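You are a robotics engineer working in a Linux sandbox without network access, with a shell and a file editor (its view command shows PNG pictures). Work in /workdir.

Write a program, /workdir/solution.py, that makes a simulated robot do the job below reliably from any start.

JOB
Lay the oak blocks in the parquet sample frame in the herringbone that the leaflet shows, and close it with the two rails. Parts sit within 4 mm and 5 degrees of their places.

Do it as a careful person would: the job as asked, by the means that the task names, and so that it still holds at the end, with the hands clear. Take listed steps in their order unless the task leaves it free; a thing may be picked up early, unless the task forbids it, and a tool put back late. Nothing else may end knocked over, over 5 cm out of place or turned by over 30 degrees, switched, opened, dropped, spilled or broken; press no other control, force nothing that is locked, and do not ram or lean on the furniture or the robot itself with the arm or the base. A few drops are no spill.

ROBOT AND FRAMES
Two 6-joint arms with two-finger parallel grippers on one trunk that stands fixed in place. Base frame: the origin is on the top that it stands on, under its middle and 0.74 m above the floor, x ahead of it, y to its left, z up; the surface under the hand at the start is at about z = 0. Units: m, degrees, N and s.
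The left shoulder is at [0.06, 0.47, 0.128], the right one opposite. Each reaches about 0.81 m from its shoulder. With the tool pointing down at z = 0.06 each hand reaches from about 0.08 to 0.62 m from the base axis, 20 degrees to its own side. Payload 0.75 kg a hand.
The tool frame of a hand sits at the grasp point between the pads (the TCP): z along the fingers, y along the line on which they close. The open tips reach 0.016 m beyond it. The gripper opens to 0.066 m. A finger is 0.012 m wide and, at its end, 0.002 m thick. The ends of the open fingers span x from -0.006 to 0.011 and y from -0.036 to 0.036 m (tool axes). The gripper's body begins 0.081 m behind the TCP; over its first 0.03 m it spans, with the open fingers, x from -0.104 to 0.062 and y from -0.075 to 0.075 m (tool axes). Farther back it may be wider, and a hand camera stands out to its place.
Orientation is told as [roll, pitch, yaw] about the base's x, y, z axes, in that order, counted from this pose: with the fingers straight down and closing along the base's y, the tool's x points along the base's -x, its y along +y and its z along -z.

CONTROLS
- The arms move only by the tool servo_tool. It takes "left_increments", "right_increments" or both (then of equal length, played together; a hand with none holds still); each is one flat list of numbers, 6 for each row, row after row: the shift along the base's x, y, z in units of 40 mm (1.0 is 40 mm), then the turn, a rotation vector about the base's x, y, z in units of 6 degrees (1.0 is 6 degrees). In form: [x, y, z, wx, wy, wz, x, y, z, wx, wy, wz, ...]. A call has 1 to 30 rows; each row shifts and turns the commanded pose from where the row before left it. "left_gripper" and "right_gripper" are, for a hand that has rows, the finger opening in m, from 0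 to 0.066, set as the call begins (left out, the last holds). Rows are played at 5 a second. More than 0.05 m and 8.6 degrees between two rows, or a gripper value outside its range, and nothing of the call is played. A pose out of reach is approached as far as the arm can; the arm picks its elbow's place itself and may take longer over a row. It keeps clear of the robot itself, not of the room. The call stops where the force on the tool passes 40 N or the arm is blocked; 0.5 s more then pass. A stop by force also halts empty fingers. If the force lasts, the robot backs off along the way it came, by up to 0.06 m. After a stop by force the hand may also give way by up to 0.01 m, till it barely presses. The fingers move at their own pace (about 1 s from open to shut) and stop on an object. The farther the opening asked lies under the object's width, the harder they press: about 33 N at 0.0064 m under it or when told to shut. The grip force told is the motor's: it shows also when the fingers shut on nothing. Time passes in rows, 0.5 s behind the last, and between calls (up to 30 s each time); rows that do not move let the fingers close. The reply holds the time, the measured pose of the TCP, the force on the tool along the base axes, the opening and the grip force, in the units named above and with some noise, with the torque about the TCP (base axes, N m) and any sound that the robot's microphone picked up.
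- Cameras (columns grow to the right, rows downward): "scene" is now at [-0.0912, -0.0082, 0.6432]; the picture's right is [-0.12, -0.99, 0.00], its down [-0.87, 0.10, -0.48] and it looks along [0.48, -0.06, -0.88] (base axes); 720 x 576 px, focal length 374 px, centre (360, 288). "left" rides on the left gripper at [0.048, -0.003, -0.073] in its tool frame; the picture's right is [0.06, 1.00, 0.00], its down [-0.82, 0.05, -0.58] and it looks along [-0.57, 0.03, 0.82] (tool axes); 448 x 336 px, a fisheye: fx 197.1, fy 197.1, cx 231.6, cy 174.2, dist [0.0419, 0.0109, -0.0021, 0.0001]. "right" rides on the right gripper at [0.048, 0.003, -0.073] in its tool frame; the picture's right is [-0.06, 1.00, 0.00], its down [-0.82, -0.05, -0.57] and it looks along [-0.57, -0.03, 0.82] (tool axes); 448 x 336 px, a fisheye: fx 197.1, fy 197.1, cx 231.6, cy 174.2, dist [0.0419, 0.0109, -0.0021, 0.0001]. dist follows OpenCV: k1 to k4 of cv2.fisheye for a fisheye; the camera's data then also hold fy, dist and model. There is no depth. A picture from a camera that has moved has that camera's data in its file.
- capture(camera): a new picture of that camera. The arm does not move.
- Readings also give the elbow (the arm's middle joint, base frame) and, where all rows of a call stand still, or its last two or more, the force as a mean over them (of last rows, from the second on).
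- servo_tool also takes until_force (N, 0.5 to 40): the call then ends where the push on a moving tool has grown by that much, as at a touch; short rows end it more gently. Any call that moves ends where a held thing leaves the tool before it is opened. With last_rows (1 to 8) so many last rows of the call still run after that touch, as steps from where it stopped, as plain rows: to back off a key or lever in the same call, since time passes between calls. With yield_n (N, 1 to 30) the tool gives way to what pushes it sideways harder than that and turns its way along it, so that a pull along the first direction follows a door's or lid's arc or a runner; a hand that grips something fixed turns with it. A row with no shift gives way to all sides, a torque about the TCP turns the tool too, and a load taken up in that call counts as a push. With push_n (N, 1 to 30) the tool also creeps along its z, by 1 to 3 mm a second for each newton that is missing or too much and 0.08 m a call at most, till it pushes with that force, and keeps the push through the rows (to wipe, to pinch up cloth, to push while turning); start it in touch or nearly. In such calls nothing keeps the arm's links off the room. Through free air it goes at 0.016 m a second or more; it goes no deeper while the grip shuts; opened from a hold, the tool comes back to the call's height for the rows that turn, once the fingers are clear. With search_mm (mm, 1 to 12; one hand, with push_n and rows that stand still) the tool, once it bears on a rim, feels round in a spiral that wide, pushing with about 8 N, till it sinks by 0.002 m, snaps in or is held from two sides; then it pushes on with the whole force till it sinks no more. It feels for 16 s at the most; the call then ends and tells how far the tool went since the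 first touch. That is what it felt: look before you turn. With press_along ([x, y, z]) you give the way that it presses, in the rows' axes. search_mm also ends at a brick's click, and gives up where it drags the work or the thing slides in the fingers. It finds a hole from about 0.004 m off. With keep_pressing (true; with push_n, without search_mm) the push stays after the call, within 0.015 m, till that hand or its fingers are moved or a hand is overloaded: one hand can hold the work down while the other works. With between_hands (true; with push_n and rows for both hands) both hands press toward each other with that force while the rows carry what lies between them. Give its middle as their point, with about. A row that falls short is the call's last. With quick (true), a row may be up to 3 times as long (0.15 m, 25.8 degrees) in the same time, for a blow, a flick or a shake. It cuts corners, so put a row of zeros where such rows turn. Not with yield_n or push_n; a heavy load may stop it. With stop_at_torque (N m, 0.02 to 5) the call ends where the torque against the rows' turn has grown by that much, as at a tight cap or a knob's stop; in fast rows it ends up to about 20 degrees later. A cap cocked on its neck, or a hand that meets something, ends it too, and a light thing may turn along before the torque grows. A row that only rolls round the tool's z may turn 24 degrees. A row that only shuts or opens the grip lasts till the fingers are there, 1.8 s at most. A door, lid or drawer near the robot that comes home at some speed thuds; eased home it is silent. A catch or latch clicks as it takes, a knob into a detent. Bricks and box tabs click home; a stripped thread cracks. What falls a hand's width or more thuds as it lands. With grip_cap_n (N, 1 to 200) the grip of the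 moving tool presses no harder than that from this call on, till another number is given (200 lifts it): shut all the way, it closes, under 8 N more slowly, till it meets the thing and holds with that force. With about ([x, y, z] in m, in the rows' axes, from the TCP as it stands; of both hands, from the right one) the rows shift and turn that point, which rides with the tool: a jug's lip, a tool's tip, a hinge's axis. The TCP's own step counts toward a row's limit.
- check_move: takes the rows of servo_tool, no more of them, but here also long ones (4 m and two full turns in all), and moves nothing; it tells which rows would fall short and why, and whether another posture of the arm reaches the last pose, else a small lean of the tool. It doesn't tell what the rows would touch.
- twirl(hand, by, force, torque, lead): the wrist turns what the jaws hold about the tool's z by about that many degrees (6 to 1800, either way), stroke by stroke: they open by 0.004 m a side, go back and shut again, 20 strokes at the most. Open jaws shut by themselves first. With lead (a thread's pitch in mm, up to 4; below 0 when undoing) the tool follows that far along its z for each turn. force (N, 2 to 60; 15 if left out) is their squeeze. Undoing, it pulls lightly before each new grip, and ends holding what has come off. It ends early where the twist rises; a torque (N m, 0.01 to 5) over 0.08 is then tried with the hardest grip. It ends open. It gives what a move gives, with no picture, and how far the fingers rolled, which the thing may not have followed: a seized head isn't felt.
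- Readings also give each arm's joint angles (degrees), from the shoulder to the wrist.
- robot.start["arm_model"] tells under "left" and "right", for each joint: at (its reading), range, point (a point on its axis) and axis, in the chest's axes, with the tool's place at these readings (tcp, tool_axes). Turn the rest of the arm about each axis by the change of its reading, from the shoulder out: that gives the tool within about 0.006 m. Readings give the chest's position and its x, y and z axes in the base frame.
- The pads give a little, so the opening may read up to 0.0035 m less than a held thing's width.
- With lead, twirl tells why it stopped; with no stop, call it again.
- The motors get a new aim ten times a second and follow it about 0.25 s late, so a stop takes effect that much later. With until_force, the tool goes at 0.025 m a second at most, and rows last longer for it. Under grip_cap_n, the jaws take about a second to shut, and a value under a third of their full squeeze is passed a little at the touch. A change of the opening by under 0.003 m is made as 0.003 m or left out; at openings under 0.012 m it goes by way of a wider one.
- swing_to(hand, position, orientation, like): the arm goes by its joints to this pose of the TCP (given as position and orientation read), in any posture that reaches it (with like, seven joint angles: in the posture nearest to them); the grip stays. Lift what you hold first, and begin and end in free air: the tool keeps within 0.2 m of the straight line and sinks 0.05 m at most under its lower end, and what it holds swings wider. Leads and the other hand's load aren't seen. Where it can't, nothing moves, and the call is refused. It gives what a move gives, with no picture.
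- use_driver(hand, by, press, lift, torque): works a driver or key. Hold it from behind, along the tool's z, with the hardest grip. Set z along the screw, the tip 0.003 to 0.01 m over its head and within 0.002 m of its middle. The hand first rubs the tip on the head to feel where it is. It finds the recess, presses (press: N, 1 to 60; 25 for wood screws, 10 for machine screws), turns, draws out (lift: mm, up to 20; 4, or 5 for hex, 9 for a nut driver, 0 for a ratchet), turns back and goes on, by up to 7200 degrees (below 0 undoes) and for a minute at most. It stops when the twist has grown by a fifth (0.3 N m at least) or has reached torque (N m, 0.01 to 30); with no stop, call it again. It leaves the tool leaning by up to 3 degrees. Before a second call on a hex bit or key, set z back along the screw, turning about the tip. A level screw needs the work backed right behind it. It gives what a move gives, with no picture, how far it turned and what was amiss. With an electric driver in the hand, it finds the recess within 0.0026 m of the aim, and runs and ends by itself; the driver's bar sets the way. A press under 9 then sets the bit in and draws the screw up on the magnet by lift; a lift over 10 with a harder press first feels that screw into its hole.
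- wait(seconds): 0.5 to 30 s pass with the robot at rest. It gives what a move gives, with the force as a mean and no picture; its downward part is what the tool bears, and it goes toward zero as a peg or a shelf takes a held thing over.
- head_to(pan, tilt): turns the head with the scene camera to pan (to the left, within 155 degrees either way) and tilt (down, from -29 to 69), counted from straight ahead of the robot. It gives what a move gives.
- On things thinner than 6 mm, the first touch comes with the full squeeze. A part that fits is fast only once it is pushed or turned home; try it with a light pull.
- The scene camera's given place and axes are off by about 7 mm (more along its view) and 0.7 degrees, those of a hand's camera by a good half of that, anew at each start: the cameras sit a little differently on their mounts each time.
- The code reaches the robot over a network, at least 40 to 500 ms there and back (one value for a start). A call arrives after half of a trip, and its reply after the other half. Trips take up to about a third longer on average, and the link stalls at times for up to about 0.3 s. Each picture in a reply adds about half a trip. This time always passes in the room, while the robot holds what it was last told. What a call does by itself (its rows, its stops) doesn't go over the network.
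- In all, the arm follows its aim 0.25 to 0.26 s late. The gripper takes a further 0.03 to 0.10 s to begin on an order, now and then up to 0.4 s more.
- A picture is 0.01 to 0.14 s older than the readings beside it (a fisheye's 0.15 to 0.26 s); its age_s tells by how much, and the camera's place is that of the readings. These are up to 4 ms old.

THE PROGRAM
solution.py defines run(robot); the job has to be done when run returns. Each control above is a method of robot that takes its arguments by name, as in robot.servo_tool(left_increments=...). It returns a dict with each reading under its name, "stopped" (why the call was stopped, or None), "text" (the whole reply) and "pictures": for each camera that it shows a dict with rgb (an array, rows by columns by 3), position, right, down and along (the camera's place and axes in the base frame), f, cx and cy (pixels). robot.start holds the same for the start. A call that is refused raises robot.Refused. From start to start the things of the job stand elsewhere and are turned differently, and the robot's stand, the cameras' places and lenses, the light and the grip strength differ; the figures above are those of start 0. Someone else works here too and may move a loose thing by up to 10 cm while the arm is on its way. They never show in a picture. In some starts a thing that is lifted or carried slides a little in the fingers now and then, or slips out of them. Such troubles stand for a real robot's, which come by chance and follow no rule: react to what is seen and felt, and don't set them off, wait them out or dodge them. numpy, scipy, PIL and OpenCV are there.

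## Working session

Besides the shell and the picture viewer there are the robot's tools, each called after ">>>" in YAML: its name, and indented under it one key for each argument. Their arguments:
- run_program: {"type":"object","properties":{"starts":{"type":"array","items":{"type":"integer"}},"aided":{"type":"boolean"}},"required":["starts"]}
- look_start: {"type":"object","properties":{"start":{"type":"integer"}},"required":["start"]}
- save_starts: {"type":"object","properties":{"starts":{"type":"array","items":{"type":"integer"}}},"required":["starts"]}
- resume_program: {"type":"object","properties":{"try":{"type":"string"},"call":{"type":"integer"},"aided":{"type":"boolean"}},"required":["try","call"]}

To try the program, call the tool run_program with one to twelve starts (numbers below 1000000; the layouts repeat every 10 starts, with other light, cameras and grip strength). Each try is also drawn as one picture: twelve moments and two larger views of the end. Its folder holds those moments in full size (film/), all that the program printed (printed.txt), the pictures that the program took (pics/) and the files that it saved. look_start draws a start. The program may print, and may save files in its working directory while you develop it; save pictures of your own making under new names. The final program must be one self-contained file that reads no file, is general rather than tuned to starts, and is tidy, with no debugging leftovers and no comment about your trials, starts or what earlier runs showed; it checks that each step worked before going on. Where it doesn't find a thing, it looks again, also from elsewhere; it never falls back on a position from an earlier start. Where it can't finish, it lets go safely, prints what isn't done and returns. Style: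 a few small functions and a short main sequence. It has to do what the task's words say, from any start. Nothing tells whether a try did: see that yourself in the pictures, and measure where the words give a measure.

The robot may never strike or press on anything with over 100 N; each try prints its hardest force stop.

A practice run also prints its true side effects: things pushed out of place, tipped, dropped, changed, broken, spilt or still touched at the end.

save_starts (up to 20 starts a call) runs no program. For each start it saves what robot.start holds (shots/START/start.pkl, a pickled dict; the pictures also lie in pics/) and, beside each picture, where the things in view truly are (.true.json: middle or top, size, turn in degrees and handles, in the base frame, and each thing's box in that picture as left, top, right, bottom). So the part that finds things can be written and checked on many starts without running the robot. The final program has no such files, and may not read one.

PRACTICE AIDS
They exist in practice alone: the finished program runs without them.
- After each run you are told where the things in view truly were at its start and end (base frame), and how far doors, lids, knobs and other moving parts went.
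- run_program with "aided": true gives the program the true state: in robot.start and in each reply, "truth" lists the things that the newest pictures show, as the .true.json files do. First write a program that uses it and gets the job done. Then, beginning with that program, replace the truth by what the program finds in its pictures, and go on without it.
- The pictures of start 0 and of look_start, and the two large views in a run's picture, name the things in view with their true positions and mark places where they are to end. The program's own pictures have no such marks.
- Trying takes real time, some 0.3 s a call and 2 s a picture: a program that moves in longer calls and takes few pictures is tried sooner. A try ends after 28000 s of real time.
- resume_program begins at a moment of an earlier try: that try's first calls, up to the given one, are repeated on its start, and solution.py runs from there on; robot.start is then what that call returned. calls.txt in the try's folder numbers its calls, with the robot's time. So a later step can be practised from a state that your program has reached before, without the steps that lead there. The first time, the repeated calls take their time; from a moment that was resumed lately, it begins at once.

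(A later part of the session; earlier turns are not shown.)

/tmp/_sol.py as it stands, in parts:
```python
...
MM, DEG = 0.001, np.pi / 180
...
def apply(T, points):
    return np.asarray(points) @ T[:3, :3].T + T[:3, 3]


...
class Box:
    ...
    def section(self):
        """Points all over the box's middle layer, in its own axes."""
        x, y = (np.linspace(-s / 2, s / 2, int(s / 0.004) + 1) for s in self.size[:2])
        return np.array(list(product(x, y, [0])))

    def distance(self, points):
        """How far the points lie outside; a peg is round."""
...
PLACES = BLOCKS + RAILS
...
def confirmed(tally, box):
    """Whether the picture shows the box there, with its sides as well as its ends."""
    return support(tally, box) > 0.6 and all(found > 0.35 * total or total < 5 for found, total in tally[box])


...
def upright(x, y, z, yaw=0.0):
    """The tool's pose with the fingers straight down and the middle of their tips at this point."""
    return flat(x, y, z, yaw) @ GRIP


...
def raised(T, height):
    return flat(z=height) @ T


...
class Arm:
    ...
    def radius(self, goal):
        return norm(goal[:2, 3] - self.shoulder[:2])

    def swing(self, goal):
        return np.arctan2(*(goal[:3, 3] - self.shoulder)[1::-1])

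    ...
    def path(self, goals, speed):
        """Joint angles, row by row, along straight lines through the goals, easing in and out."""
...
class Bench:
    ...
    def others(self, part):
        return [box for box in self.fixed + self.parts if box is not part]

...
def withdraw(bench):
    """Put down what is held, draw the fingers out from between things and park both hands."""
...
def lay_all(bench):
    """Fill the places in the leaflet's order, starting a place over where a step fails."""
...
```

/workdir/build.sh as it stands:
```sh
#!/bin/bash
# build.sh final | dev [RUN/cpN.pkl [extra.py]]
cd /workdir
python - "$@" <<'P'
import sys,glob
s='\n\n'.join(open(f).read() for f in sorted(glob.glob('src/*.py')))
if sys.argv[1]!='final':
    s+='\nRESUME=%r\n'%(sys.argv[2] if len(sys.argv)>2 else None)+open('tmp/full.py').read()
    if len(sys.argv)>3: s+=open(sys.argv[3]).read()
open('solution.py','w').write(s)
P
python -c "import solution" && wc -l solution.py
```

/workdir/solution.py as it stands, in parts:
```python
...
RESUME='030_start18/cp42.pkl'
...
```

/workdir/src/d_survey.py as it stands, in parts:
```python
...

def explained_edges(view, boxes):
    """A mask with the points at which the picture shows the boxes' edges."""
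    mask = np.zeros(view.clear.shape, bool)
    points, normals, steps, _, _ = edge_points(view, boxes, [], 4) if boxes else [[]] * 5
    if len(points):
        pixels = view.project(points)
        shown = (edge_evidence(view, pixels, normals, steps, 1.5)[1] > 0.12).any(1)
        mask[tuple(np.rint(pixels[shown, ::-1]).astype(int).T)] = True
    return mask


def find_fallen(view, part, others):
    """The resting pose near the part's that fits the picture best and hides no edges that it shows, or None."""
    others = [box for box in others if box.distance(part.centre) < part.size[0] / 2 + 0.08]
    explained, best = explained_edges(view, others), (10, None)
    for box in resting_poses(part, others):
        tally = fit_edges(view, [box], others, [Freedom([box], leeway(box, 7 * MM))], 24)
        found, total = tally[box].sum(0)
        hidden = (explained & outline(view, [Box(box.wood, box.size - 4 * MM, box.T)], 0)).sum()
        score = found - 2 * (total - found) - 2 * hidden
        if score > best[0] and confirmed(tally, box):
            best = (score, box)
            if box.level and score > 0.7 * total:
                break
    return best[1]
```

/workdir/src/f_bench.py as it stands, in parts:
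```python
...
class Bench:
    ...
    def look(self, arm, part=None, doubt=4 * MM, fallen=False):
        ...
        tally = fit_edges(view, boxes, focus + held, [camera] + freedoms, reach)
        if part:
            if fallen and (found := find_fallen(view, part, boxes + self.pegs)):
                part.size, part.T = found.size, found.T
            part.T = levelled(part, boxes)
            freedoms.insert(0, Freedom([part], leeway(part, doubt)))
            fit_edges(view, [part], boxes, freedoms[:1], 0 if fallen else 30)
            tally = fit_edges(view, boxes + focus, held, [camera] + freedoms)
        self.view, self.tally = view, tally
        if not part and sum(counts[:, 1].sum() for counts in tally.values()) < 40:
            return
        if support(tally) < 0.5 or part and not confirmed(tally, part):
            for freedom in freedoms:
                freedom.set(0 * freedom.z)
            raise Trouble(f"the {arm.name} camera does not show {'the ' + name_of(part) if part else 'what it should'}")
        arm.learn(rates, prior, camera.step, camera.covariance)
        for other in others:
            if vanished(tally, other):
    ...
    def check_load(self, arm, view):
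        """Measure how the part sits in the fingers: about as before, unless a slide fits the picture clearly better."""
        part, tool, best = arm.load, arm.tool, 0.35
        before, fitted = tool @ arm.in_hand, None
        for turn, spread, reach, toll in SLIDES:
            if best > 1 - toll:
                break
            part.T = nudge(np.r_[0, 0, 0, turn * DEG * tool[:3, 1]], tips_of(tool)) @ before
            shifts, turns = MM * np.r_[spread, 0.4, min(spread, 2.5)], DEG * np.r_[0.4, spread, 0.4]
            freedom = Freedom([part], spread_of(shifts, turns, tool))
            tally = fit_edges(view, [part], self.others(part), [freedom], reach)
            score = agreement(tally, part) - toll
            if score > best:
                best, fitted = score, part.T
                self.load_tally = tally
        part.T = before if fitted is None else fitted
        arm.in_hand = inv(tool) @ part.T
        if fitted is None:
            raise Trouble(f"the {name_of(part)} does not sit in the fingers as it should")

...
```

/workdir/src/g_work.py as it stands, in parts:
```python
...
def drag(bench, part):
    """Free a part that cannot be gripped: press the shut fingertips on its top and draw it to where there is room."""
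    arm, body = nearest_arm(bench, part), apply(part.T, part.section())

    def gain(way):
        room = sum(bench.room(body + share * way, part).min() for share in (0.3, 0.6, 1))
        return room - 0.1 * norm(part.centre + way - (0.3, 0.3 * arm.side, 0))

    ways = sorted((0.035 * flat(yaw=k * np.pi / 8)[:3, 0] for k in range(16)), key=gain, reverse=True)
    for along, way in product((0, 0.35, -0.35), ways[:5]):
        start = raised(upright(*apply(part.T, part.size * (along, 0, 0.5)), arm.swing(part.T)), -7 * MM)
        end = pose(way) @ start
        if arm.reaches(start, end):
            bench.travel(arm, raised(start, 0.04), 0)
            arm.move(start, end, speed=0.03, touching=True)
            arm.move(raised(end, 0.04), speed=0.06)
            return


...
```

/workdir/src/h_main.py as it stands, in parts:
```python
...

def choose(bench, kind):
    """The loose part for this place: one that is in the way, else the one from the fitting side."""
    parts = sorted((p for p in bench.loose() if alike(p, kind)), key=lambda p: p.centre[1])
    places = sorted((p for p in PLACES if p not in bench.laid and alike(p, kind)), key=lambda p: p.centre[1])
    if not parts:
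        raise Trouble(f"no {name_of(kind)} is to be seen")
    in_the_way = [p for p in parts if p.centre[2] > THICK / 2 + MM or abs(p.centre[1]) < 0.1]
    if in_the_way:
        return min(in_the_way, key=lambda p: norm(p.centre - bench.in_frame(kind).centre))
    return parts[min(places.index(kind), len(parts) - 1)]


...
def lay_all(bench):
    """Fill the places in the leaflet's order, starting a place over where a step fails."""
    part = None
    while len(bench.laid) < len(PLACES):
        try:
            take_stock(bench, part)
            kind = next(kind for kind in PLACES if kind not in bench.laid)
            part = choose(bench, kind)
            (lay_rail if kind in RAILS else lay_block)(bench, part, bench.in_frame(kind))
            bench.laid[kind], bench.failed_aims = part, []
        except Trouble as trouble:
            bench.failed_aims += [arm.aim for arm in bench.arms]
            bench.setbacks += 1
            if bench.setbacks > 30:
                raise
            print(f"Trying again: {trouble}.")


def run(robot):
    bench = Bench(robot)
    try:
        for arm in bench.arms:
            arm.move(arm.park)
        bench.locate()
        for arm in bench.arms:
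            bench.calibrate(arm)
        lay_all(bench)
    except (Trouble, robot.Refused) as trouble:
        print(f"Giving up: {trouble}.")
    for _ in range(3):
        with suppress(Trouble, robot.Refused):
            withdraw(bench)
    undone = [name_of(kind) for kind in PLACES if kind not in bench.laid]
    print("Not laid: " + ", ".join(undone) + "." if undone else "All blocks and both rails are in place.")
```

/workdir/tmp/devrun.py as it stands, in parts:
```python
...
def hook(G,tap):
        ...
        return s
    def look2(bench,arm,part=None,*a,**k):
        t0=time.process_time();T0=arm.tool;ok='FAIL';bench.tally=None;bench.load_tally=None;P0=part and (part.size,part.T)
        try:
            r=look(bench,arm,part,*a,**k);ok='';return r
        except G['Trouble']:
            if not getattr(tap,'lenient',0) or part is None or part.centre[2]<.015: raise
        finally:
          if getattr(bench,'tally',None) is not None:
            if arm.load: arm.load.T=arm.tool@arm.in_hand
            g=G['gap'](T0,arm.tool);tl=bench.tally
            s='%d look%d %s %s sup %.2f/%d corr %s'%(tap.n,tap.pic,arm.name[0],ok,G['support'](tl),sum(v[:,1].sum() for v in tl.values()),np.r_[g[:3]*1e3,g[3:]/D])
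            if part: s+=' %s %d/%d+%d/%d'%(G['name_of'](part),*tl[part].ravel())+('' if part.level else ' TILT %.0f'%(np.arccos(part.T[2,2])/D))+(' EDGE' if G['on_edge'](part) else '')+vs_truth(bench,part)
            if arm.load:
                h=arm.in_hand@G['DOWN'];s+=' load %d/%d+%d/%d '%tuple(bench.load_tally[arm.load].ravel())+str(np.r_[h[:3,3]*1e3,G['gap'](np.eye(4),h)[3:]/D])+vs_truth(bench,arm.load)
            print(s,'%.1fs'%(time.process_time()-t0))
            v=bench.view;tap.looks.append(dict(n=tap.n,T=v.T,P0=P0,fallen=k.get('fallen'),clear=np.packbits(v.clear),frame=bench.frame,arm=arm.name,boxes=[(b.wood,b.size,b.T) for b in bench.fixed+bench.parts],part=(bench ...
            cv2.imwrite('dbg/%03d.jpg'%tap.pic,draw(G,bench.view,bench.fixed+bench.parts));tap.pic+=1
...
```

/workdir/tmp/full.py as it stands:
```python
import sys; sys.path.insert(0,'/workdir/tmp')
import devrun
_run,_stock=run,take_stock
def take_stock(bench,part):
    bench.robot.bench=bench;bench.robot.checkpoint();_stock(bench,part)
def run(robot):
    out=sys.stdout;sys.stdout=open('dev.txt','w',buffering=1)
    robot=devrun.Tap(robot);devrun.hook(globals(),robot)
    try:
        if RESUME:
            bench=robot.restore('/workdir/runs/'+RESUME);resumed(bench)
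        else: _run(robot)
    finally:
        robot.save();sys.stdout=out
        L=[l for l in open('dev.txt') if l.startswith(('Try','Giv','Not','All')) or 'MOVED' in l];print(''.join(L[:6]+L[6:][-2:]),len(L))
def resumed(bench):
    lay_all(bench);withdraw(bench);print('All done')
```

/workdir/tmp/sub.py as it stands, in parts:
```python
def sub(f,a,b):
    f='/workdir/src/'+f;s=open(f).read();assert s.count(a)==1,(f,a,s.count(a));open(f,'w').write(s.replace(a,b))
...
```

View /workdir/tmp/a.png

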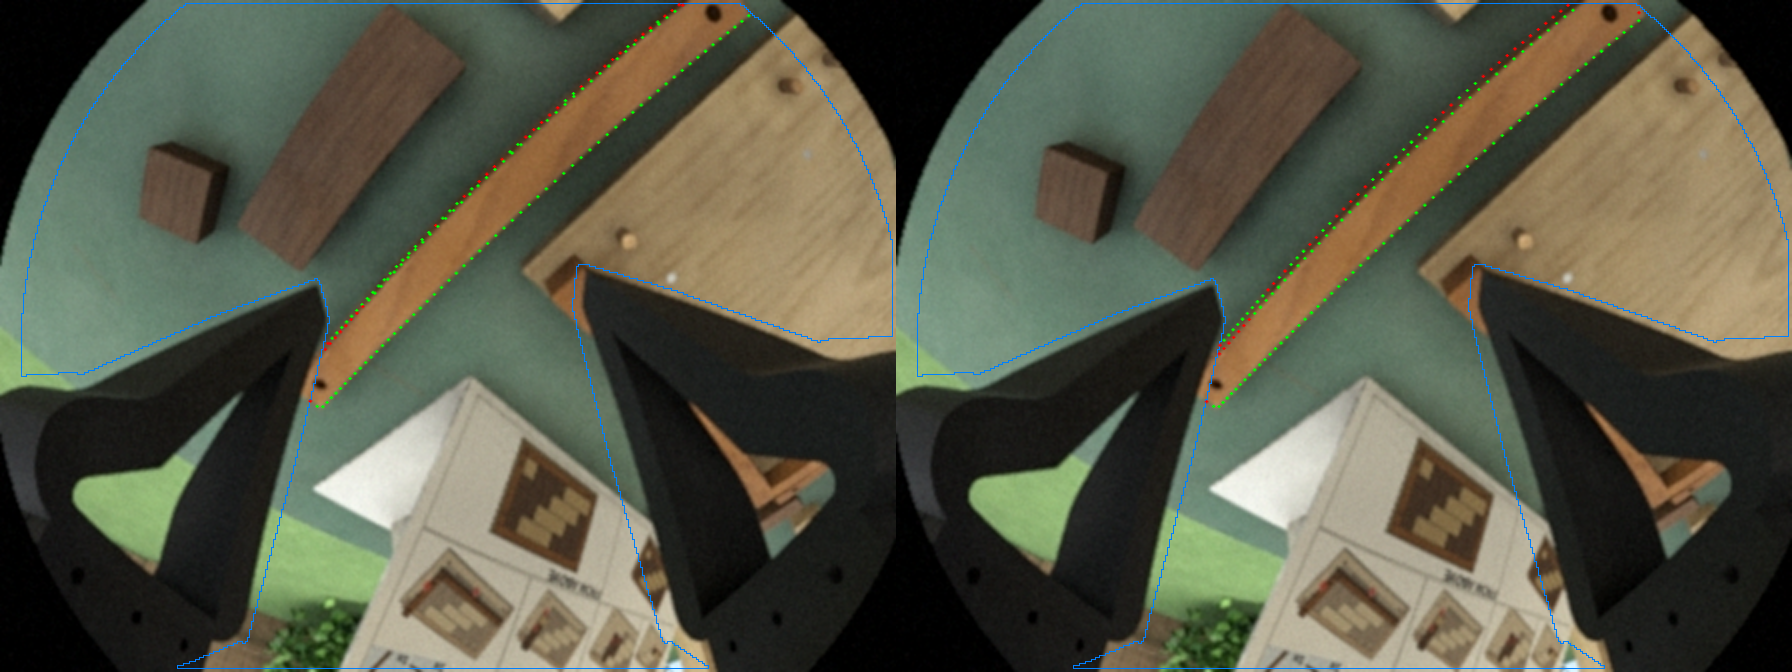

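```bash
cd /workdir; python - <<'E'
import sys;sys.path.insert(0,'/workdir/tmp')
from sub import *
sub('d_survey.py','def explained_edges','''def propped(box, others):
    """Whether the box lies level or leans on one of the others."""
    points = apply(box.T, box.section()[:, None] + np.outer((-0.5, 0, 0.5), (0, 0, box.size[2])))
    return box.level or any(other.distance(points).min() < 4 * MM for other in others)


def explained_edges''')
sub('d_survey.py',"if score > best[0] and confirmed(tally, box):","if score > best[0] and confirmed(tally, box) and propped(box, others):")
sub('g_work.py',"""    for along, way in product((0, 0.35, -0.35), ways[:5]):
        start = raised(upright(*apply(part.T, part.size * (along, 0, 0.5)), arm.swing(part.T)), -7 * MM)
""","""    for along, way in product((0, 0.35, -0.35), ways[:5]):
        start = upright(*apply(part.T, part.size * (along, 0, 0.5)), arm.swing(part.T))
        start = raised(start, -np.interp(arm.radius(start), (0.17, 0.33), (3 * MM, 7 * MM)))
""")
E
cat > tmp/x_one.py <<'E'

def resumed(bench):
    global PLACES
    n=len(bench.laid)+int(os.environ.get('MORE',1));la=lay_all
    class Done(BaseException): pass
    ts=globals()['take_stock']
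    def take_stock2(b,p):
        if len(b.laid)>=n: raise Done
        ts(b,p)
    globals()['take_stock']=take_stock2
    try: lay_all(bench)
    except Done: pass
    withdraw(bench);print('All done')
import os
E
./build.sh dev 030_start122/cp95.pkl tmp/x_one.py
```

```text
1645 solution.py
```

>>> resume_program:
  try: "030_start122"
  call: 95
  aided: true

```text
start 122: the program ran to its end; ended at 350 s after 85 calls; force stops 0; side effects: none; picture: runs/032_start122/film.png
truly, at the start (base frame, m): long light oak block middle [0.215, 0.294, 0.01], turned 11.0 degrees; long light oak block middle [0.212, -0.251, 0.01], turned 23.0 degrees; long light oak block middle [0.211, 0.386, 0.01], turned 1.0 degrees; square light oak block middle [0.388, 0.372, 0.01], turned -30.0 degrees; square dark oak block middle [0.434, -0.453, 0.01], turned -7.0 degrees; long light oak block middle [0.24, -0.34, 0.01], turned -4.0 degrees; long dark oak block middle [0.245, 0.477, 0.01], turned -22.0 degrees; short dark oak block middle [0.375, 0.296, 0.01], turned 8.0 degrees; short dark oak block middle [0.428, -0.361, 0.01], turned -6.0 degrees; long dark oak block middle [0.244, -0.456, 0.01], turned -23.0 degrees; square dark oak block middle [0.511, 0.393, 0.01], turned 11.0 degrees; long dark oak block middle [0.457, -0.285, 0.01], turned 4.0 degrees; short frame rail middle [0.335, 0.232, 0.01], turned 1.0 degrees; long frame rail middle [0.452, -0.189, 0.01], turned 11.0 degrees
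truly, at the end (base frame, m): long light oak block middle [0.215, 0.294, 0.01], turned 11.0 degrees; long light oak block middle [0.212, -0.251, 0.01], turned 23.0 degrees; long light oak block middle [0.211, 0.386, 0.01], turned 1.0 degrees; square light oak block middle [0.388, 0.372, 0.01], turned -30.0 degrees; square dark oak block middle [0.434, -0.453, 0.01], turned -7.0 degrees; long light oak block middle [0.24, -0.34, 0.01], turned -4.0 degrees; long dark oak block middle [0.341, 0.136, 0.022], turned 0.0 degrees; short dark oak block middle [0.362, 0.094, 0.022], turned 0.0 degrees; short dark oak block middle [0.428, -0.361, 0.01], turned -6.0 degrees; long dark oak block middle [0.244, -0.456, 0.01], turned -23.0 degrees; square dark oak block middle [0.511, 0.393, 0.01], turned 11.0 degrees; long dark oak block middle [0.457, -0.285, 0.01], turned 4.0 degrees; short frame rail middle [0.336, 0.234, 0.01], turned 2.0 degrees; long frame rail middle [0.452, -0.189, 0.01], turned 11.0 degrees
Trying again: the short dark block was left to tip over onto its face.
All done
 2
```

```bash
cd /workdir; cut -c1-220 runs/032_start122/dev.txt
```

```text
CHECKPOINT 0
18 look0 l  sup 0.92/543 corr [ 0.4 -0.6 -0.1 -0.   0.   0.1] short dark block 23/24+38/43 TILT 45 est-true [-0.2  0.3 -1.1 -0.2] tilt 136 5.9s
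21 look1 l  sup 0.94/473 corr [-0.3 -0.4  0.9 -0.1 -0.  -0.1] short dark block 26/28+18/19 TILT 47 est-true [ 1.  -0.5 -2.3  2.8] tilt 136 0.2s
28 look2 l  sup 0.91/371 corr [ 0.1  0.   0.6 -0.1 -0.1  0. ] load 33/46+13/13 [16.   1.1 30.7  0.4  0.2 -0.1] est-true [ 0.9  0.5 -2.1  2.6] tilt 136 0.2s
33 look3 l  sup 0.95/59 corr [-0.2  0.7 -0.5  0.1  0.1 -0. ] load 54/59+21/21 [15.4 -0.2 30.7  0.   0.1 -0.3] est-true [-0.2  2.7  1.9  0.1] tilt 57 0.1s
Trying again: the short dark block was left to tip over onto its face.
CHECKPOINT 39
47 look4 l  sup 0.98/183 corr [ 0.6  0.1 -0.3 -0.1  0.   0. ] short dark block 64/64+30/30 est-true [-0.8  3.1  0.  -0.3] 0.2s
50 look5 l  sup 0.98/236 corr [ 0.2  0.1 -0.4 -0.1  0.1  0. ] short dark block 66/66+60/60 est-true [-1.2  3.   0.  -0.2] 0.1s
57 look6 l  sup 0.96/81 corr [0.1 0.1 0.6 0.  0.  0. ] load 59/63+67/67 [ 2.1  0.5 12.5  0.   0.2 -0.1] est-true [-0.4  2.3  0.2  0. ] 0.1s
61 look7 l  sup 0.97/242 corr [ 0.9 -0.5 -1.1  0.  -0.1 -0.1] load 41/42+39/39 [ 2.5  0.3 17.5  0.1  2.  -0.2] est-true [ 1.6  1.  -0.9  0.2] TRUE-PLACE [-0.8 -2.9 30.   0. ] tilt 1 0.2s
70 look8 l  sup 0.97/472 corr [-0.8 -0.2  1.4 -0.3 -0.2 -0.1] short dark block 65/71+41/42 est-true [-0.  -0.5  0.   0.4] TRUE-PLACE [-6.8 -9.9  0.   0. ] 0.2s
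83 look9 l  sup 0.98/423 corr [ 0.  -0.1  0.2 -0.  -0.  -0. ] short dark block 41/46+37/37 est-true [0.6 0.4 0.  0.6] TRUE-PLACE [-0.8 -0.9  0.   0. ] 0.2s
All done
```

```bash
cd /workdir; cat >> tmp/x_one.py <<'E'
_st=os.getcwd().split('start')[-1]
if isinstance(RESUME,str) and ',' in RESUME: RESUME=next((r for r in RESUME.split(',') if r.split('/')[0].endswith('start'+_st)),None)
E
sed -i 's/^python -c "import solution" && wc/python -m py_compile solution.py \&\& wc/' build.sh
./build.sh dev 030_start169/cp279.pkl,030_start151/cp710.pkl,030_start133/cp799.pkl,030_start122/cp679.pkl,030_start18/cp723.pkl tmp/x_one.py
```

```text
1647 solution.py
```

>>> resume_program:
  try: "030_start169"
  call: 279
  aided: true

```text
start 169: the program ran to its end; ended at 691 s after 87 calls; force stops 0; side effects: none; picture: runs/033_start169/film.png
truly, at the start (base frame, m): long light oak block middle [0.223, 0.283, 0.01], turned 1.0 degrees; long light oak block middle [0.269, -0.284, 0.01], turned 1.0 degrees; long light oak block middle [0.195, 0.357, 0.01], turned 14.0 degrees; square light oak block middle [0.427, 0.386, 0.01], turned -5.0 degrees; square dark oak block middle [0.336, -0.373, 0.01], turned -14.0 degrees; long light oak block middle [0.227, -0.354, 0.01], turned -2.0 degrees; long dark oak block middle [0.26, 0.432, 0.01], turned 1.0 degrees; short dark oak block middle [0.362, 0.31, 0.01], turned 2.0 degrees; short dark oak block middle [0.42, -0.349, 0.01], turned 2.0 degrees; long dark oak block middle [0.25, -0.446, 0.01], turned -2.0 degrees; square dark oak block middle [0.428, 0.486, 0.01], turned -18.0 degrees; long dark oak block middle [0.43, -0.281, 0.01], turned 3.0 degrees; short frame rail middle [0.411, 0.238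, 0.01], turned 2.0 degrees; long frame rail middle [0.429, -0.213, 0.01], turned 5.0 degrees; parquet leaflet middle [0.633, 0.065, 0.133], turned -91.0 degrees
truly, at the end (base frame, m): 
Trying again: the long light block was left to tip over onto its face.
All done
 2
```

>>> resume_program:
  try: "030_start151"
  call: 710
  aided: true

```text
start 151: the program ran to its end; ended at 1519 s after 91 calls; force stops 0; side effects: none; picture: runs/034_start151/film.png
truly, at the start (base frame, m): long light oak block middle [0.251, 0.305, 0.01], turned -8.0 degrees; long light oak block middle [0.263, -0.289, 0.01], turned 3.0 degrees; long light oak block middle [0.265, 0.37, 0.01], turned 0.0 degrees; square light oak block middle [0.406, 0.357, 0.01], turned 6.0 degrees; square dark oak block middle [0.415, -0.42, 0.01], turned -13.0 degrees; long light oak block middle [0.231, -0.35, 0.01], turned 1.0 degrees; long dark oak block middle [0.259, 0.465, 0.01], turned -21.0 degrees; short dark oak block middle [0.41, 0.277, 0.01], turned -37.0 degrees; short dark oak block middle [0.384, -0.351, 0.01], turned 0.0 degrees; long dark oak block middle [0.261, -0.465, 0.01], turned 28.0 degrees; square dark oak block middle [0.379, 0.478, 0.01], turned 34.0 degrees; long dark oak block middle [0.43, -0.283, 0.01], turned -1.0 degrees; short frame rail middle [0.238, 0.222, 0.01], turned 3.0 degrees; long frame rail middle [0.32, -0.211, 0.01], turned 6.0 degrees
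truly, at the end (base frame, m): long light oak block middle [0.3, 0.053, 0.022], turned 90.0 degrees; long light oak block middle [0.342, 0.011, 0.022], turned 90.0 degrees; long light oak block middle [0.258, 0.095, 0.022], turned 90.0 degrees; square light oak block middle [0.258, -0.114, 0.022], turned -90.0 degrees; square dark oak block middle [0.258, 0.011, 0.022], turned -90.0 degrees; long light oak block middle [0.383, -0.03, 0.022], turned 90.0 degrees; long dark oak block middle [0.341, 0.137, 0.022], turned 0.0 degrees; short dark oak block middle [0.362, 0.095, 0.022], turned 0.0 degrees; short dark oak block middle [0.279, -0.031, 0.022], turned 0.0 degrees; long dark oak block middle [0.341, -0.115, 0.022], turned 0.0 degrees; square dark oak block middle [0.383, 0.053, 0.022], turned 180.0 degrees; long dark oak block middle [0.3, -0.072, 0.022], turned 180.0 degrees; short frame rail middle [0.238, 0.222, 0.01], turned 3.0 degrees; long frame rail middle [0.32, -0.211, 0.01], turned 6.0 degrees
Trying again: the square light block was left to tip over onto its face.
All done
 2
```

>>> resume_program:
  try: "030_start133"
  call: 799
  aided: true

```text
start 133: the program ran to its end; ended at 1652 s after 121 calls; force stops 0; side effects: none; picture: runs/035_start133/film.png
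truly, at the start (base frame, m): long light oak block middle [0.241, 0.201, 0.01], turned 10.0 degrees; long light oak block middle [0.261, -0.385, 0.01], turned -1.0 degrees; long light oak block middle [0.254, 0.285, 0.01], turned 0.0 degrees; square light oak block middle [0.469, 0.131, 0.01], turned -7.0 degrees; square dark oak block middle [0.502, -0.54, 0.01], turned 25.0 degrees; long light oak block middle [0.254, -0.453, 0.01], turned -2.0 degrees; long dark oak block middle [0.219, 0.371, 0.01], turned -7.0 degrees; short dark oak block middle [0.381, 0.192, 0.01], turned 3.0 degrees; short dark oak block middle [0.501, -0.452, 0.01], turned 0.0 degrees; long dark oak block middle [0.221, -0.566, 0.01], turned -19.0 degrees; square dark oak block middle [0.469, 0.298, 0.01], turned 4.0 degrees; long dark oak block middle [0.438, -0.371, 0.01], turned 8.0 degrees; short frame rail middle [0.305, 0.133, 0.01], turned -3.0 degrees; long frame rail middle [0.372, -0.303, 0.01], turned 3.0 degrees; parquet leaflet middle [0.62, -0.018, 0.133], turned -91.0 degrees
truly, at the end (base frame, m): long light oak block middle [0.3, -0.047, 0.022], turned -90.0 degrees; long light oak block middle [0.342, -0.089, 0.022], turned 90.0 degrees; long light oak block middle [0.258, -0.005, 0.022], turned 90.0 degrees; square light oak block middle [0.258, -0.214, 0.022], turned -90.0 degrees; square dark oak block middle [0.258, -0.089, 0.022], turned -90.0 degrees; long light oak block middle [0.383, -0.13, 0.022], turned 90.0 degrees; long dark oak block middle [0.341, 0.037, 0.022], turned 0.0 degrees; short dark oak block middle [0.362, -0.005, 0.022], turned 180.0 degrees; short dark oak block middle [0.279, -0.131, 0.022], turned 0.0 degrees; long dark oak block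 middle [0.341, -0.214, 0.022], turned 0.0 degrees; square dark oak block middle [0.383, -0.047, 0.022], turned -180.0 degrees; long dark oak block middle [0.3, -0.172, 0.022], turned 0.0 degrees; short frame rail middle [0.32, -0.249, 0.022], turned 180.0 degrees; long frame rail middle [0.225, -0.101, 0.022], turned 90.0 degrees
Trying again: a part is no longer where it was.
Trying again: the long rail was left to tip over onto its face.
All done
 3
```

```bash
cd /workdir; for d in runs/033* runs/034* runs/035*; do echo "## $d"; cut -c1-200 $d/dev.txt | head -40; done
```

```text
## runs/033_start169
CHECKPOINT 0
18 look0 r  sup 0.89/588 corr [ 0.   0.1  0.2 -0.  -0.  -0. ] long light block 63/63+26/27 TILT 51 est-true [-1.   0.   1.1  0.2] tilt 51 7.0s
21 look1 r  sup 0.91/593 corr [-0.  -0.2 -0.2  0.1  0.1  0.1] long light block 72/72+38/47 TILT 50 est-true [-0.5  0.2  0.2  0. ] tilt 51 0.2s
28 look2 r  sup 0.92/229 corr [ 0.2  0.5  1.3  0.  -0.1  0.3] load 56/61+30/35 [-32.4   0.2  22.8   0.7  -0.2   0.1] est-true [ 0.2  0.5 -0.2 -0.2] tilt 51 0.1s
33 look3 r  sup 0.86/35 corr [-0.1  0.  -0.3  0.   0.   0. ] load 54/73+50/50 [-31.5  -0.5  22.7   0.6   0.5   0.4] est-true [ 0.7 -2.   0.8  0. ] tilt 123 0.1s
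Trying again: the long light block was left to tip over onto its face.
CHECKPOINT 38
46 look4 r  sup 0.85/415 corr [ 0.5 -1.2 -0.7 -0.2  0.1 -0.1] long light block 90/92+26/27 est-true [ -0.4   3.6 -12.    4.2] tilt 130 0.2s
49 look5 r  sup 0.94/237 corr [ 0.   0.  -0.5  0.   0.1  0. ] long light block 91/91+28/28 est-true [ -0.7   2.9 -12.    3.9] tilt 130 0.1s
57 look6 r  sup 0.90/87 corr [ 0.1 -0.3  0.6 -0.  -0.1  0. ] load 89/92+39/39 [ 3.   0.2 12.  -0.  -0.1  0.3] est-true [-0.2 -1.7 -0.1 -0.6] tilt 180 0.1s
61 look7 r  sup 0.98/225 corr [ 0.2 -0.   0.7  0.1 -0.1  0.1] load 34/42+22/22 [ 1.8  1.  12.2 -0.1 -0.6 -0. ] est-true [ 0.3  0.  -0.6  0.4] TRUE-PLACE [-0.9  1.5 35.   0. ] tilt 180 0.1s
70 look8 r  sup 0.98/489 corr [-0.3  0.1  0.2  0.1  0.1 -0.2] long light block 56/57+19/19 est-true [-0.1 -0.7  0.  -0.7] TRUE-PLACE [-12.   -5.5   0.    0. ] tilt 180 0.2s
85 look9 r  sup 0.98/421 corr [-0.2  0.3 -0.1  0.   0.  -0. ] long light block 32/33+15/16 est-true [-0.5 -0.1  0.   0.5] TRUE-PLACE [ 0.1 -0.5  0.   0. ] tilt 180 0.2s
All done
## runs/034_start151
CHECKPOINT 0
17 look0 r  sup 0.91/649 corr [ 0.1  0.2  0.7  0.  -0.  -0. ] square light block 30/31+34/35 EDGE est-true [-0.5  0.1 -0.2  0.2] tilt 90 0.5s
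20 look1 r  sup 0.96/557 corr [-0.3 -0.3  0.   0.  -0.   0.1] square light block 29/29+44/44 EDGE est-true [-0.8 -0.2 -0.2  0.3] tilt 90 0.3s
27 look2 r  sup 0.96/239 corr [ 0.3  0.1  0.1 -0.1 -0.  -0. ] load 8/8+43/43 [ 2.3 -0.6 28.2 -0.3  0.3 -0.2] est-true [ -0.3   0.2  -0.2 -29.5] tilt 89 0.2s
31 look3 r  sup 0.91/439 corr [-0.5 -0.8  0.2 -0.  -0.2 -0. ] load 8/8+51/51 [ 2.5 -0.6 28.1 -0.4  0.5 -0.2] est-true [ 0.3 -1.1  0.3  0. ] tilt 55 0.1s
Trying again: the square light block was left to tip over onto its face.
CHECKPOINT 36
45 look4 r  sup 0.85/466 corr [ 0.3  0.3 -0.2  0.1 -0.2  0. ] square light block 20/20+31/37 est-true [ 0.4 -1.3  0.   0.1] 0.3s
49 look5 r  sup 0.91/499 corr [-0.1 -0.5 -0.  -0.   0.  -0. ] square light block 28/28+55/55 est-true [ 0.2 -1.6  0.  -0. ] 0.2s
56 look6 r  sup 0.84/357 corr [ 0.1  0.1  0.6  0.  -0.  -0. ] load 11/13+53/53 [ 1.6 -0.1 18.2 -0.1 -0.1 -0.1] est-true [ 0.  -1.5 -0.3  0.1] 0.1s
59 look7 r  sup 0.95/497 corr [ 0.3  0.9 -0.5  0.   0.  -0. ] load 7/11+35/35 [ 1.7  0.  18.5 -0.2 -0.  -0.1] est-true [ 0.1 -0.3 -0.2  0. ] TRUE-PLACE [ 2.4 -0.4 35.   0. ] tilt 1 0.2s
68 look8 r  sup 0.94/558 corr [ 0.   0.1  0.3  0.   0.  -0. ] square light block 24/24+28/29 est-true [-0.7  0.5  0.  -0.1] TRUE-PLACE [-8.6 -8.4  0.   9. ] 0.2s
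81 look9 r  sup 0.95/593 corr [ 0.2 -0.1  0.4  0.  -0.   0. ] square light block 25/25+30/33 est-true [-0.5  0.2  0.   0.2] TRUE-PLACE [-0.6 -0.4  0.   0. ] 0.2s
89 look10 r  sup 0.95/587 corr [ 0.2  0.2  0.4  0.1 -0.1 -0. ] square light block 25/25+31/33 est-true [-0.5  0.   0.   0.2] TRUE-PLACE [-0.6 -0.4  0.   0. ] 0.3s
All done
## runs/035_start133
CHECKPOINT 0
9 look0 r FAIL sup 0.86/497 corr [ 0.2  0.2 -0.2  0.1 -0.1 -0. ] long light block 12/12+15/15 est-true [-0.3 -0.1  0.   0. ] TRUE-PLACE [-0.6  0.   0.   0. ] 0.3s
12 look1 r  sup 0.99/607 corr [ 0.   0.1  0.   0.1 -0.1 -0. ] square dark block 36/36+18/18 est-true [0.4 0.4 0.  0.4] TRUE-PLACE [-0.6 -0.5  0.   0. ] 0.2s
15 look2 r  sup 0.97/631 corr [-0.1 -0.2  0.1 -0.  -0.   0. ] short dark block 12/12+34/34 est-true [0.4 0.6 0.  0.4] TRUE-PLACE [-0.4 -0.8  0.   0. ] 0.3s
18 look3 r  sup 0.99/615 corr [-0.  -0.1  0.2 -0.  -0.1 -0. ] long dark block 24/24+34/34 est-true [-0.1 -0.3  0.   0.2] TRUE-PLACE [-0.3 -0.1  0.   0. ] 0.3s
21 look4 r  sup 0.98/607 corr [ 0.1 -0.1  0.1  0.  -0.  -0. ] square light block 38/38+37/42 est-true [-0.3 -0.   0.  -0.2] TRUE-PLACE [-0.6 -0.4  0.   0. ] 0.3s
Trying again: a part is no longer where it was.
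CHECKPOINT 21
28 look5 r  sup 0.89/474 corr [ 0.2 -0.2  0.3 -0.   0.   0. ] long rail 90/91+4/4 est-true [-0.5  2.6 -1.  -0. ] tilt 90 0.4s
31 look6 r  sup 0.95/618 corr [-0.   0.1 -0.3 -0.   0.   0. ] long light block 38/39+24/24 est-true [-0.1 -0.3  0.   0.3] TRUE-PLACE [-0.6  0.   0.   0. ] 0.2s
34 look7 r  sup 0.97/697 corr [-0.  -0.1 -0.1 -0.  -0.   0. ] square dark block 39/39+16/18 est-true [0.4 0.5 0.  0.2] TRUE-PLACE [-0.6 -0.5  0.   0. ] 0.3s
37 look8 r  sup 0.97/722 corr [ 0.1 -0.   0.3  0.   0.  -0. ] short dark block 12/12+36/36 est-true [ 0.4  0.7  0.  -0.2] TRUE-PLACE [-0.4 -0.8  0.   0. ] 0.4s
40 look9 r  sup 0.99/702 corr [ 0.1 -0.2  0.   0.   0.  -0. ] long dark block 24/24+35/35 est-true [ 0.1 -0.3  0.   0.2] TRUE-PLACE [-0.3 -0.1  0.   0. ] 0.4s
43 look10 r  sup 0.96/684 corr [-0.  -0.2 -0.   0.   0.  -0. ] square light block 39/39+34/36 est-true [-0.2 -0.1  0.   0. ] TRUE-PLACE [-0.6 -0.4  0.   0. ] 0.4s
47 look11 r  sup 0.91/322 corr [-0.3 -0.1  1.2 -0.1  0.1 -0. ] long rail 79/86+4/4 est-true [-1.   5.1 -1.  -0.1] tilt 90 0.3s
54 look12 r  sup 0.94/106 corr [-0.3  0.1  0.6 -0.   0.1  0. ] load 66/69+4/4 [ 3.1  0.1 16.   0.1  0.  -0.1] est-true [-0.4  5.   0.9  0.1] tilt 90 0.2s
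59 look13 r  sup 0.92/342 corr [-1.7 -1.8 -2.4 -0.6  0.1 -0. ] load 67/68+4/4 [ 3.2 -0.2 15.3  0.   0.4  0.1] est-true [ 4.1 -1.6  0.8 -0.1] tilt 140 0.1s
Trying again: the long rail was left to tip over onto its face.
CHECKPOINT 64
72 look14 r  sup 0.98/300 corr [ 0.4  0.1 -0.3 -0.1 -0.   0.1] long rail 91/91+4/4 est-true [-0.3 -8.  -4.   0.1] tilt 150 0.3s
75 look15 r  sup 0.98/544 corr [ 0.3  0.3 -0.1  0.  -0.1 -0. ] long light block 38/39+23/23 est-true [-0.  -0.2  0.   0.3] TRUE-PLACE [-0.6  0.   0.   0. ] 0.2s
78 look16 r  sup 0.99/613 corr [ 0.1  0.3 -0.1  0.  -0.  -0. ] square dark block 36/36+18/18 est-true [0.4 0.4 0.  0.2] TRUE-PLACE [-0.6 -0.5  0.   0. ] 0.2s
81 look17 r  sup 0.98/648 corr [-0.3  0.   0.2  0.  -0.   0. ] short dark block 12/12+36/36 est-true [0.5 0.7 0.  0.1] TRUE-PLACE [-0.4 -0.8  0.   0. ] 0.3s
84 look18 r  sup 0.99/700 corr [-0. -0.  0.  0.  0. -0.] long dark block 24/24+36/36 est-true [-0.  -0.3  0.   0.2] TRUE-PLACE [-0.3 -0.1  0.   0. ] 0.2s
87 look19 r  sup 0.98/709 corr [-0.  -0.1  0.   0.   0.  -0. ] square light block 38/38+37/42 est-true [-0.3  0.1  0.  -0.3] TRUE-PLACE [-0.6 -0.4  0.   0. ] 0.2s
90 look20 r  sup 0.98/242 corr [ 0.1  0.   0.  -0.1  0.   0. ] long rail 86/86+4/4 est-true [ 1.  -8.3 -4.   0.1] tilt 150 0.2s
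97 look21 r  sup 0.96/128 corr [ 0.2 -0.2  0.5 -0.  -0.   0. ] load 70/70+5/5 [ 2.3 -0.5 17.3 -0.1 -0.2 -0.2] est-true [ 1.9 -0.4  0.1 -0.3] tilt 180 0.1s
100 look22 r  sup 0.96/151 corr [-0.3 -0.  -0.2 -0.  -0.   0. ] load 61/67+5/5 [ 2.2  0.  17.6 -0.  -0.3 -0.2] est-true [ 0.1  2.  -0.6 -0. ] TRUE-PLACE [ 0.5 -4.  36.   0. ] tilt 179 0.1s
120 look23 r  sup 0.98/704 corr [-0.   0.4  0.5  0.1 -0.1 -0. ] long rail 112/113+11/11 est-true [-0.8 -0.2  0.   0. ] TRUE-PLACE [0.5 0.  0.  0. ] tilt 180 0.4s
All done
```

```bash
cd /workdir; python - <<'E'
import sys;sys.path.insert(0,'/workdir/tmp')
from sub import *
sub('f_bench.py',"        self.view, self.tally = view, tally\n","")
sub('f_bench.py',"                self.load_tally = tally\n","")
sub('h_main.py',"""        except Trouble as trouble:
            bench.failed_aims""","""        except MISHAPS as trouble:
            bench.failed_aims""")
sub('h_main.py',"""    except (Trouble, robot.Refused) as trouble:
        print(f"Giving""","""    except (*MISHAPS, robot.Refused) as trouble:
        print(f"Giving""")
sub('h_main.py',"with suppress(Trouble, robot.Refused):","with suppress(*MISHAPS, robot.Refused):")
sub('h_main.py',"""
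def choose""","""
MISHAPS = (Trouble, ValueError, IndexError, cv2.error)


def choose""")
s=open('/workdir/tmp/devrun.py').read()
s=s.replace("    def look2(bench,arm,part=None,*a,**k):\n","""    fe=G['fit_edges'];fits=[]
    def fe2(view,boxes,*a,**k):
        t=fe(view,boxes,*a,**k);fits.append((view,boxes,t));return t
    G['fit_edges']=fe2
    def look2(bench,arm,part=None,*a,**k):
        fits.clear()
""").replace("""          if getattr(bench,'tally',None) is not None:
""","""          main=[f for f in fits if bench.fixed[0] in f[1]];loads=[f[2] for f in fits if f[1]==[arm.load]]
          if loads: bench.load_tally=max(loads,key=lambda t:G['agreement'](t,arm.load))
          if loads and not main: print(tap.n,'load FAIL',bench.load_tally[arm.load].ravel())
          if main:
            bench.view,_,bench.tally=main[-1]
""").replace("part=(bench.fixed+bench.parts).index(part) if part else None","part=(bench.fixed+bench.parts).index(part) if part in bench.parts else None")
open('/workdir/tmp/devrun.py','w').write(s)
import numpy;print(issubclass(numpy.linalg.LinAlgError,ValueError))
E
./build.sh final; awk 'length>120' solution.py | wc -l; python -m pyflakes solution.py 2>&1 | head; cp -r src /tmp/src_ok3
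```

```text
True
1613 solution.py
4
python3.13: No module named pyflakes
```

>>> run_program:
  starts: [200,201,202,203]

```text
start 200: the program ran to its end; ended at 1600 s after 800 calls; force stops 0; side effects: none; picture: runs/036_start200/film.png
truly, at the start (base frame, m): long light oak block middle [0.223, 0.201, 0.01], turned 2.0 degrees; long light oak block middle [0.166, -0.347, 0.01], turned -17.0 degrees; long light oak block middle [0.274, 0.268, 0.01], turned -1.0 degrees; square light oak block middle [0.422, 0.28, 0.01], turned 20.0 degrees; square dark oak block middle [0.468, -0.521, 0.01], turned 5.0 degrees; long light oak block middle [0.258, -0.445, 0.01], turned -13.0 degrees; long dark oak block middle [0.181, 0.346, 0.01], turned 19.0 degrees; short dark oak block middle [0.375, 0.205, 0.01], turned -5.0 degrees; short dark oak block middle [0.409, -0.45, 0.01], turned -12.0 degrees; long dark oak block middle [0.254, -0.539, 0.01], turned -16.0 degrees; square dark oak block middle [0.302, 0.39, 0.01], turned -14.0 degrees; long dark oak block middle [0.426, -0.375, 0.01], turned 1.0 degrees; short frame rail middle [0.293, 0.145, 0.01], turned -2.0 degrees; long frame rail middle [0.417, -0.323, 0.01], turned -1.0 degrees; parquet leaflet middle [0.587, 0.013, 0.133], turned -97.0 degrees
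truly, at the end (base frame, m): long light oak block middle [0.3, -0.047, 0.022], turned -90.0 degrees; long light oak block middle [0.342, -0.089, 0.022], turned 90.0 degrees; long light oak block middle [0.258, -0.006, 0.022], turned 90.0 degrees; square light oak block middle [0.258, -0.214, 0.022], turned -180.0 degrees; square dark oak block middle [0.259, -0.089, 0.022], turned 0.0 degrees; long light oak block middle [0.384, -0.13, 0.022], turned 90.0 degrees; long dark oak block middle [0.341, 0.037, 0.022], turned 0.0 degrees; short dark oak block middle [0.362, -0.005, 0.022], turned -180.0 degrees; short dark oak block middle [0.279, -0.131, 0.022], turned 0.0 degrees; long dark oak block middle [0.341, -0.214, 0.022], turned 0.0 degrees; square dark oak block middle [0.384, -0.047, 0.022], turned 0.0 degrees; long dark oak block middle [0.3, -0.173, 0.022], turned 0.0 degrees; short frame rail middle [0.32, -0.249, 0.022], turned -180.0 degrees; long frame rail middle [0.224, -0.101, 0.022], turned -90.0 degrees
All blocks and both rails are in place.

start 201: the program ran to its end; ended at 1394 s after 728 calls; force stops 0; side effects: none; picture: runs/036_start201/film.png
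truly, at the start (base frame, m): long light oak block middle [0.251, 0.305, 0.01], turned -8.0 degrees; long light oak block middle [0.263, -0.289, 0.01], turned 3.0 degrees; long light oak block middle [0.265, 0.37, 0.01], turned 0.0 degrees; square light oak block middle [0.406, 0.357, 0.01], turned 6.0 degrees; square dark oak block middle [0.415, -0.42, 0.01], turned -13.0 degrees; long light oak block middle [0.231, -0.35, 0.01], turned 1.0 degrees; long dark oak block middle [0.259, 0.465, 0.01], turned -21.0 degrees; short dark oak block middle [0.41, 0.277, 0.01], turned -37.0 degrees; short dark oak block middle [0.384, -0.351, 0.01], turned 0.0 degrees; long dark oak block middle [0.261, -0.465, 0.01], turned 28.0 degrees; square dark oak block middle [0.379, 0.478, 0.01], turned 34.0 degrees; long dark oak block middle [0.43, -0.283, 0.01], turned -1.0 degrees; short frame rail middle [0.238, 0.222, 0.01], turned 3.0 degrees; long frame rail middle [0.32, -0.211, 0.01], turned 6.0 degrees
truly, at the end (base frame, m): long light oak block middle [0.3, 0.053, 0.022], turned 90.0 degrees; long light oak block middle [0.342, 0.011, 0.022], turned 90.0 degrees; long light oak block middle [0.258, 0.094, 0.022], turned 90.0 degrees; square light oak block middle [0.258, -0.114, 0.022], turned -90.0 degrees; square dark oak block middle [0.259, 0.011, 0.022], turned -180.0 degrees; long light oak block middle [0.384, -0.03, 0.022], turned 90.0 degrees; long dark oak block middle [0.341, 0.137, 0.022], turned 0.0 degrees; short dark oak block middle [0.363, 0.095, 0.022], turned 0.0 degrees; short dark oak block middle [0.279, -0.031, 0.022], turned 0.0 degrees; long dark oak block middle [0.341, -0.114, 0.022], turned 0.0 degrees; square dark oak block middle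 [0.384, 0.053, 0.022], turned 0.0 degrees; long dark oak block middle [0.3, -0.073, 0.022], turned -180.0 degrees; short frame rail middle [0.32, -0.148, 0.022], turned -180.0 degrees; long frame rail middle [0.224, -0.001, 0.022], turned 90.0 degrees
Trying again: the right camera does not show the short rail.
All blocks and both rails are in place.

start 202: the program ran to its end; ended at 731 s after 353 calls; force stops 0; side effects: none; picture: runs/036_start202/film.png
truly, at the start (base frame, m): long light oak block middle [0.215, 0.294, 0.01], turned 11.0 degrees; long light oak block middle [0.212, -0.251, 0.01], turned 23.0 degrees; long light oak block middle [0.211, 0.386, 0.01], turned 1.0 degrees; square light oak block middle [0.387, 0.372, 0.01], turned -30.0 degrees; square dark oak block middle [0.435, -0.453, 0.01], turned -7.0 degrees; long light oak block middle [0.24, -0.34, 0.01], turned -4.0 degrees; long dark oak block middle [0.245, 0.477, 0.01], turned -22.0 degrees; short dark oak block middle [0.375, 0.296, 0.01], turned 8.0 degrees; short dark oak block middle [0.429, -0.361, 0.01], turned -6.0 degrees; long dark oak block middle [0.244, -0.456, 0.01], turned -23.0 degrees; square dark oak block middle [0.511, 0.393, 0.01], turned 11.0 degrees; long dark oak block middle [0.457, -0.285, 0.01], turned 4.0 degrees; short frame rail middle [0.335, 0.232, 0.01], turned 1.0 degrees; long frame rail middle [0.452, -0.189, 0.01], turned 11.0 degrees
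truly, at the end (base frame, m): long light oak block middle [0.299, 0.053, 0.022], turned 90.0 degrees; long light oak block middle [0.342, 0.011, 0.022], turned 90.0 degrees; long light oak block middle [0.134, -0.001, 0.01], turned -90.0 degrees; square light oak block middle [0.387, 0.372, 0.01], turned -30.0 degrees; square dark oak block middle [0.435, -0.453, 0.01], turned -7.0 degrees; long light oak block middle [0.384, -0.03, 0.022], turned 90.0 degrees; long dark oak block middle [0.341, 0.137, 0.022], turned 0.0 degrees; short dark oak block middle [0.362, 0.095, 0.022], turned 0.0 degrees; short dark oak block middle [0.429, -0.361, 0.01], turned -6.0 degrees; long dark oak block middle [0.244, -0.456, 0.01], turned -23.0 degrees; square dark oak block middle [0.383, 0.053, 0.022], turned -90.0 degrees; long dark oak block middle [0.457, -0.285, 0.01], turned 4.0 degrees; short frame rail middle [0.335, 0.232, 0.01], turned 1.0 degrees; long frame rail middle [0.501, -0.224, 0.01], turned 10.0 degrees
Trying again: the left arm does not reach far enough.
Trying again: the left arm does not reach far enough.
Trying again: the left arm does not reach far enough.
Trying again: the left arm does not reach far enough.
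Trying again: the left arm does not reach far enough.
Trying again: the left arm does not reach far enough.
Trying again: the left arm does not reach far enough.
Trying again: the left arm does not reach far enough.
Trying again: the left arm does not reach far enough.
Trying again: the left arm does not reach far enough.
Trying again: the left arm does not reach far enough.
Trying again: the left arm does not reach far enough.
Trying again: the left arm does not reach far enough.
Trying again: the left arm does not reach far enough.
Trying again: the left arm does not reach far enough.
Trying again: the left arm does not reach far enough.
Trying again: the left arm does not reach far enough.
Trying again: the left arm does not reach far enough.
Trying again: the left arm does not reach far enough.
Trying again: the left arm does not reach far enough.
Trying again: the left arm does not reach far enough.
Trying again: the left arm does not reach far enough.
Trying again: the left arm does not reach far enough.
Trying again: the left arm does not reach far enough.
Trying again: the left arm does not reach far enough.
Trying again: the left arm does not reach far enough.
Trying again: the left arm does not reach far enough.
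Trying again: the left arm does not reach far enough.
Trying again: the left arm does not reach far enough.
Trying again: the left arm does not reach far enough.
Giving up: the left arm does not reach far enough.
Not laid: long light block, square dark block, short dark block, long dark block, long dark block, square light block, short rail, long rail.

start 203: the program ran to its end; ended at 1392 s after 755 calls; force stops 0; side effects: none; picture: runs/036_start203/film.png
truly, at the start (base frame, m): long light oak block middle [0.241, 0.201, 0.01], turned 10.0 degrees; long light oak block middle [0.261, -0.385, 0.01], turned -1.0 degrees; long light oak block middle [0.254, 0.285, 0.01], turned 0.0 degrees; square light oak block middle [0.469, 0.131, 0.01], turned -7.0 degrees; square dark oak block middle [0.502, -0.54, 0.01], turned 25.0 degrees; long light oak block middle [0.254, -0.453, 0.01], turned -2.0 degrees; long dark oak block middle [0.219, 0.371, 0.01], turned -7.0 degrees; short dark oak block middle [0.381, 0.192, 0.01], turned 3.0 degrees; short dark oak block middle [0.501, -0.452, 0.01], turned 0.0 degrees; long dark oak block middle [0.221, -0.566, 0.01], turned -19.0 degrees; square dark oak block middle [0.469, 0.298, 0.01], turned 4.0 degrees; long dark oak block middle [0.438, -0.371, 0.01], turned 8.0 degrees; short frame rail middle [0.305, 0.133, 0.01], turned -3.0 degrees; long frame rail middle [0.372, -0.303, 0.01], turned 3.0 degrees; parquet leaflet middle [0.62, -0.018, 0.133], turned -91.0 degrees
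truly, at the end (base frame, m): long light oak block middle [0.3, -0.047, 0.022], turned -90.0 degrees; long light oak block middle [0.342, -0.089, 0.022], turned 90.0 degrees; long light oak block middle [0.258, -0.006, 0.022], turned 90.0 degrees; square light oak block middle [0.258, -0.214, 0.022], turned -180.0 degrees; square dark oak block middle [0.259, -0.089, 0.022], turned -90.0 degrees; long light oak block middle [0.384, -0.13, 0.022], turned 90.0 degrees; long dark oak block middle [0.341, 0.037, 0.022], turned 0.0 degrees; short dark oak block middle [0.363, -0.005, 0.022], turned -180.0 degrees; short dark oak block middle [0.279, -0.131, 0.022], turned 0.0 degrees; long dark oak block middle [0.341, -0.214, 0.022], turned 0.0 degrees; square dark oak block middle [0.384, -0.047, 0.022], turned -180.0 degrees; long dark oak block middle [0.3, -0.173, 0.022], turned 0.0 degrees; short frame rail middle [0.32, -0.249, 0.022], turned -180.0 degrees; long frame rail middle [0.224, -0.101, 0.022], turned -90.0 degrees
All blocks and both rails are in place.
```

```bash
cd /workdir; ls runs/036_start202; tail -22 runs/036_start202/calls.txt | cut -c1-330
```

```text
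calls.txt
film
film.png
pics
printed.txt
solution.py
332 698.8 s servo_tool
333 700.3 s servo_tool
334 701.8 s servo_tool
335 703.4 s servo_tool
336 704.9 s servo_tool
337 706.4 s servo_tool
338 707.9 s servo_tool
339 709.5 s servo_tool
340 711.0 s servo_tool
341 712.6 s servo_tool
342 714.2 s servo_tool
343 715.7 s servo_tool
344 717.2 s servo_tool
345 718.8 s servo_tool
346 720.3 s servo_tool
347 721.8 s servo_tool
348 723.3 s servo_tool
349 724.8 s servo_tool
350 726.4 s servo_tool
351 727.9 s servo_tool
352 729.4 s servo_tool
353 730.9 s servo_tool
```

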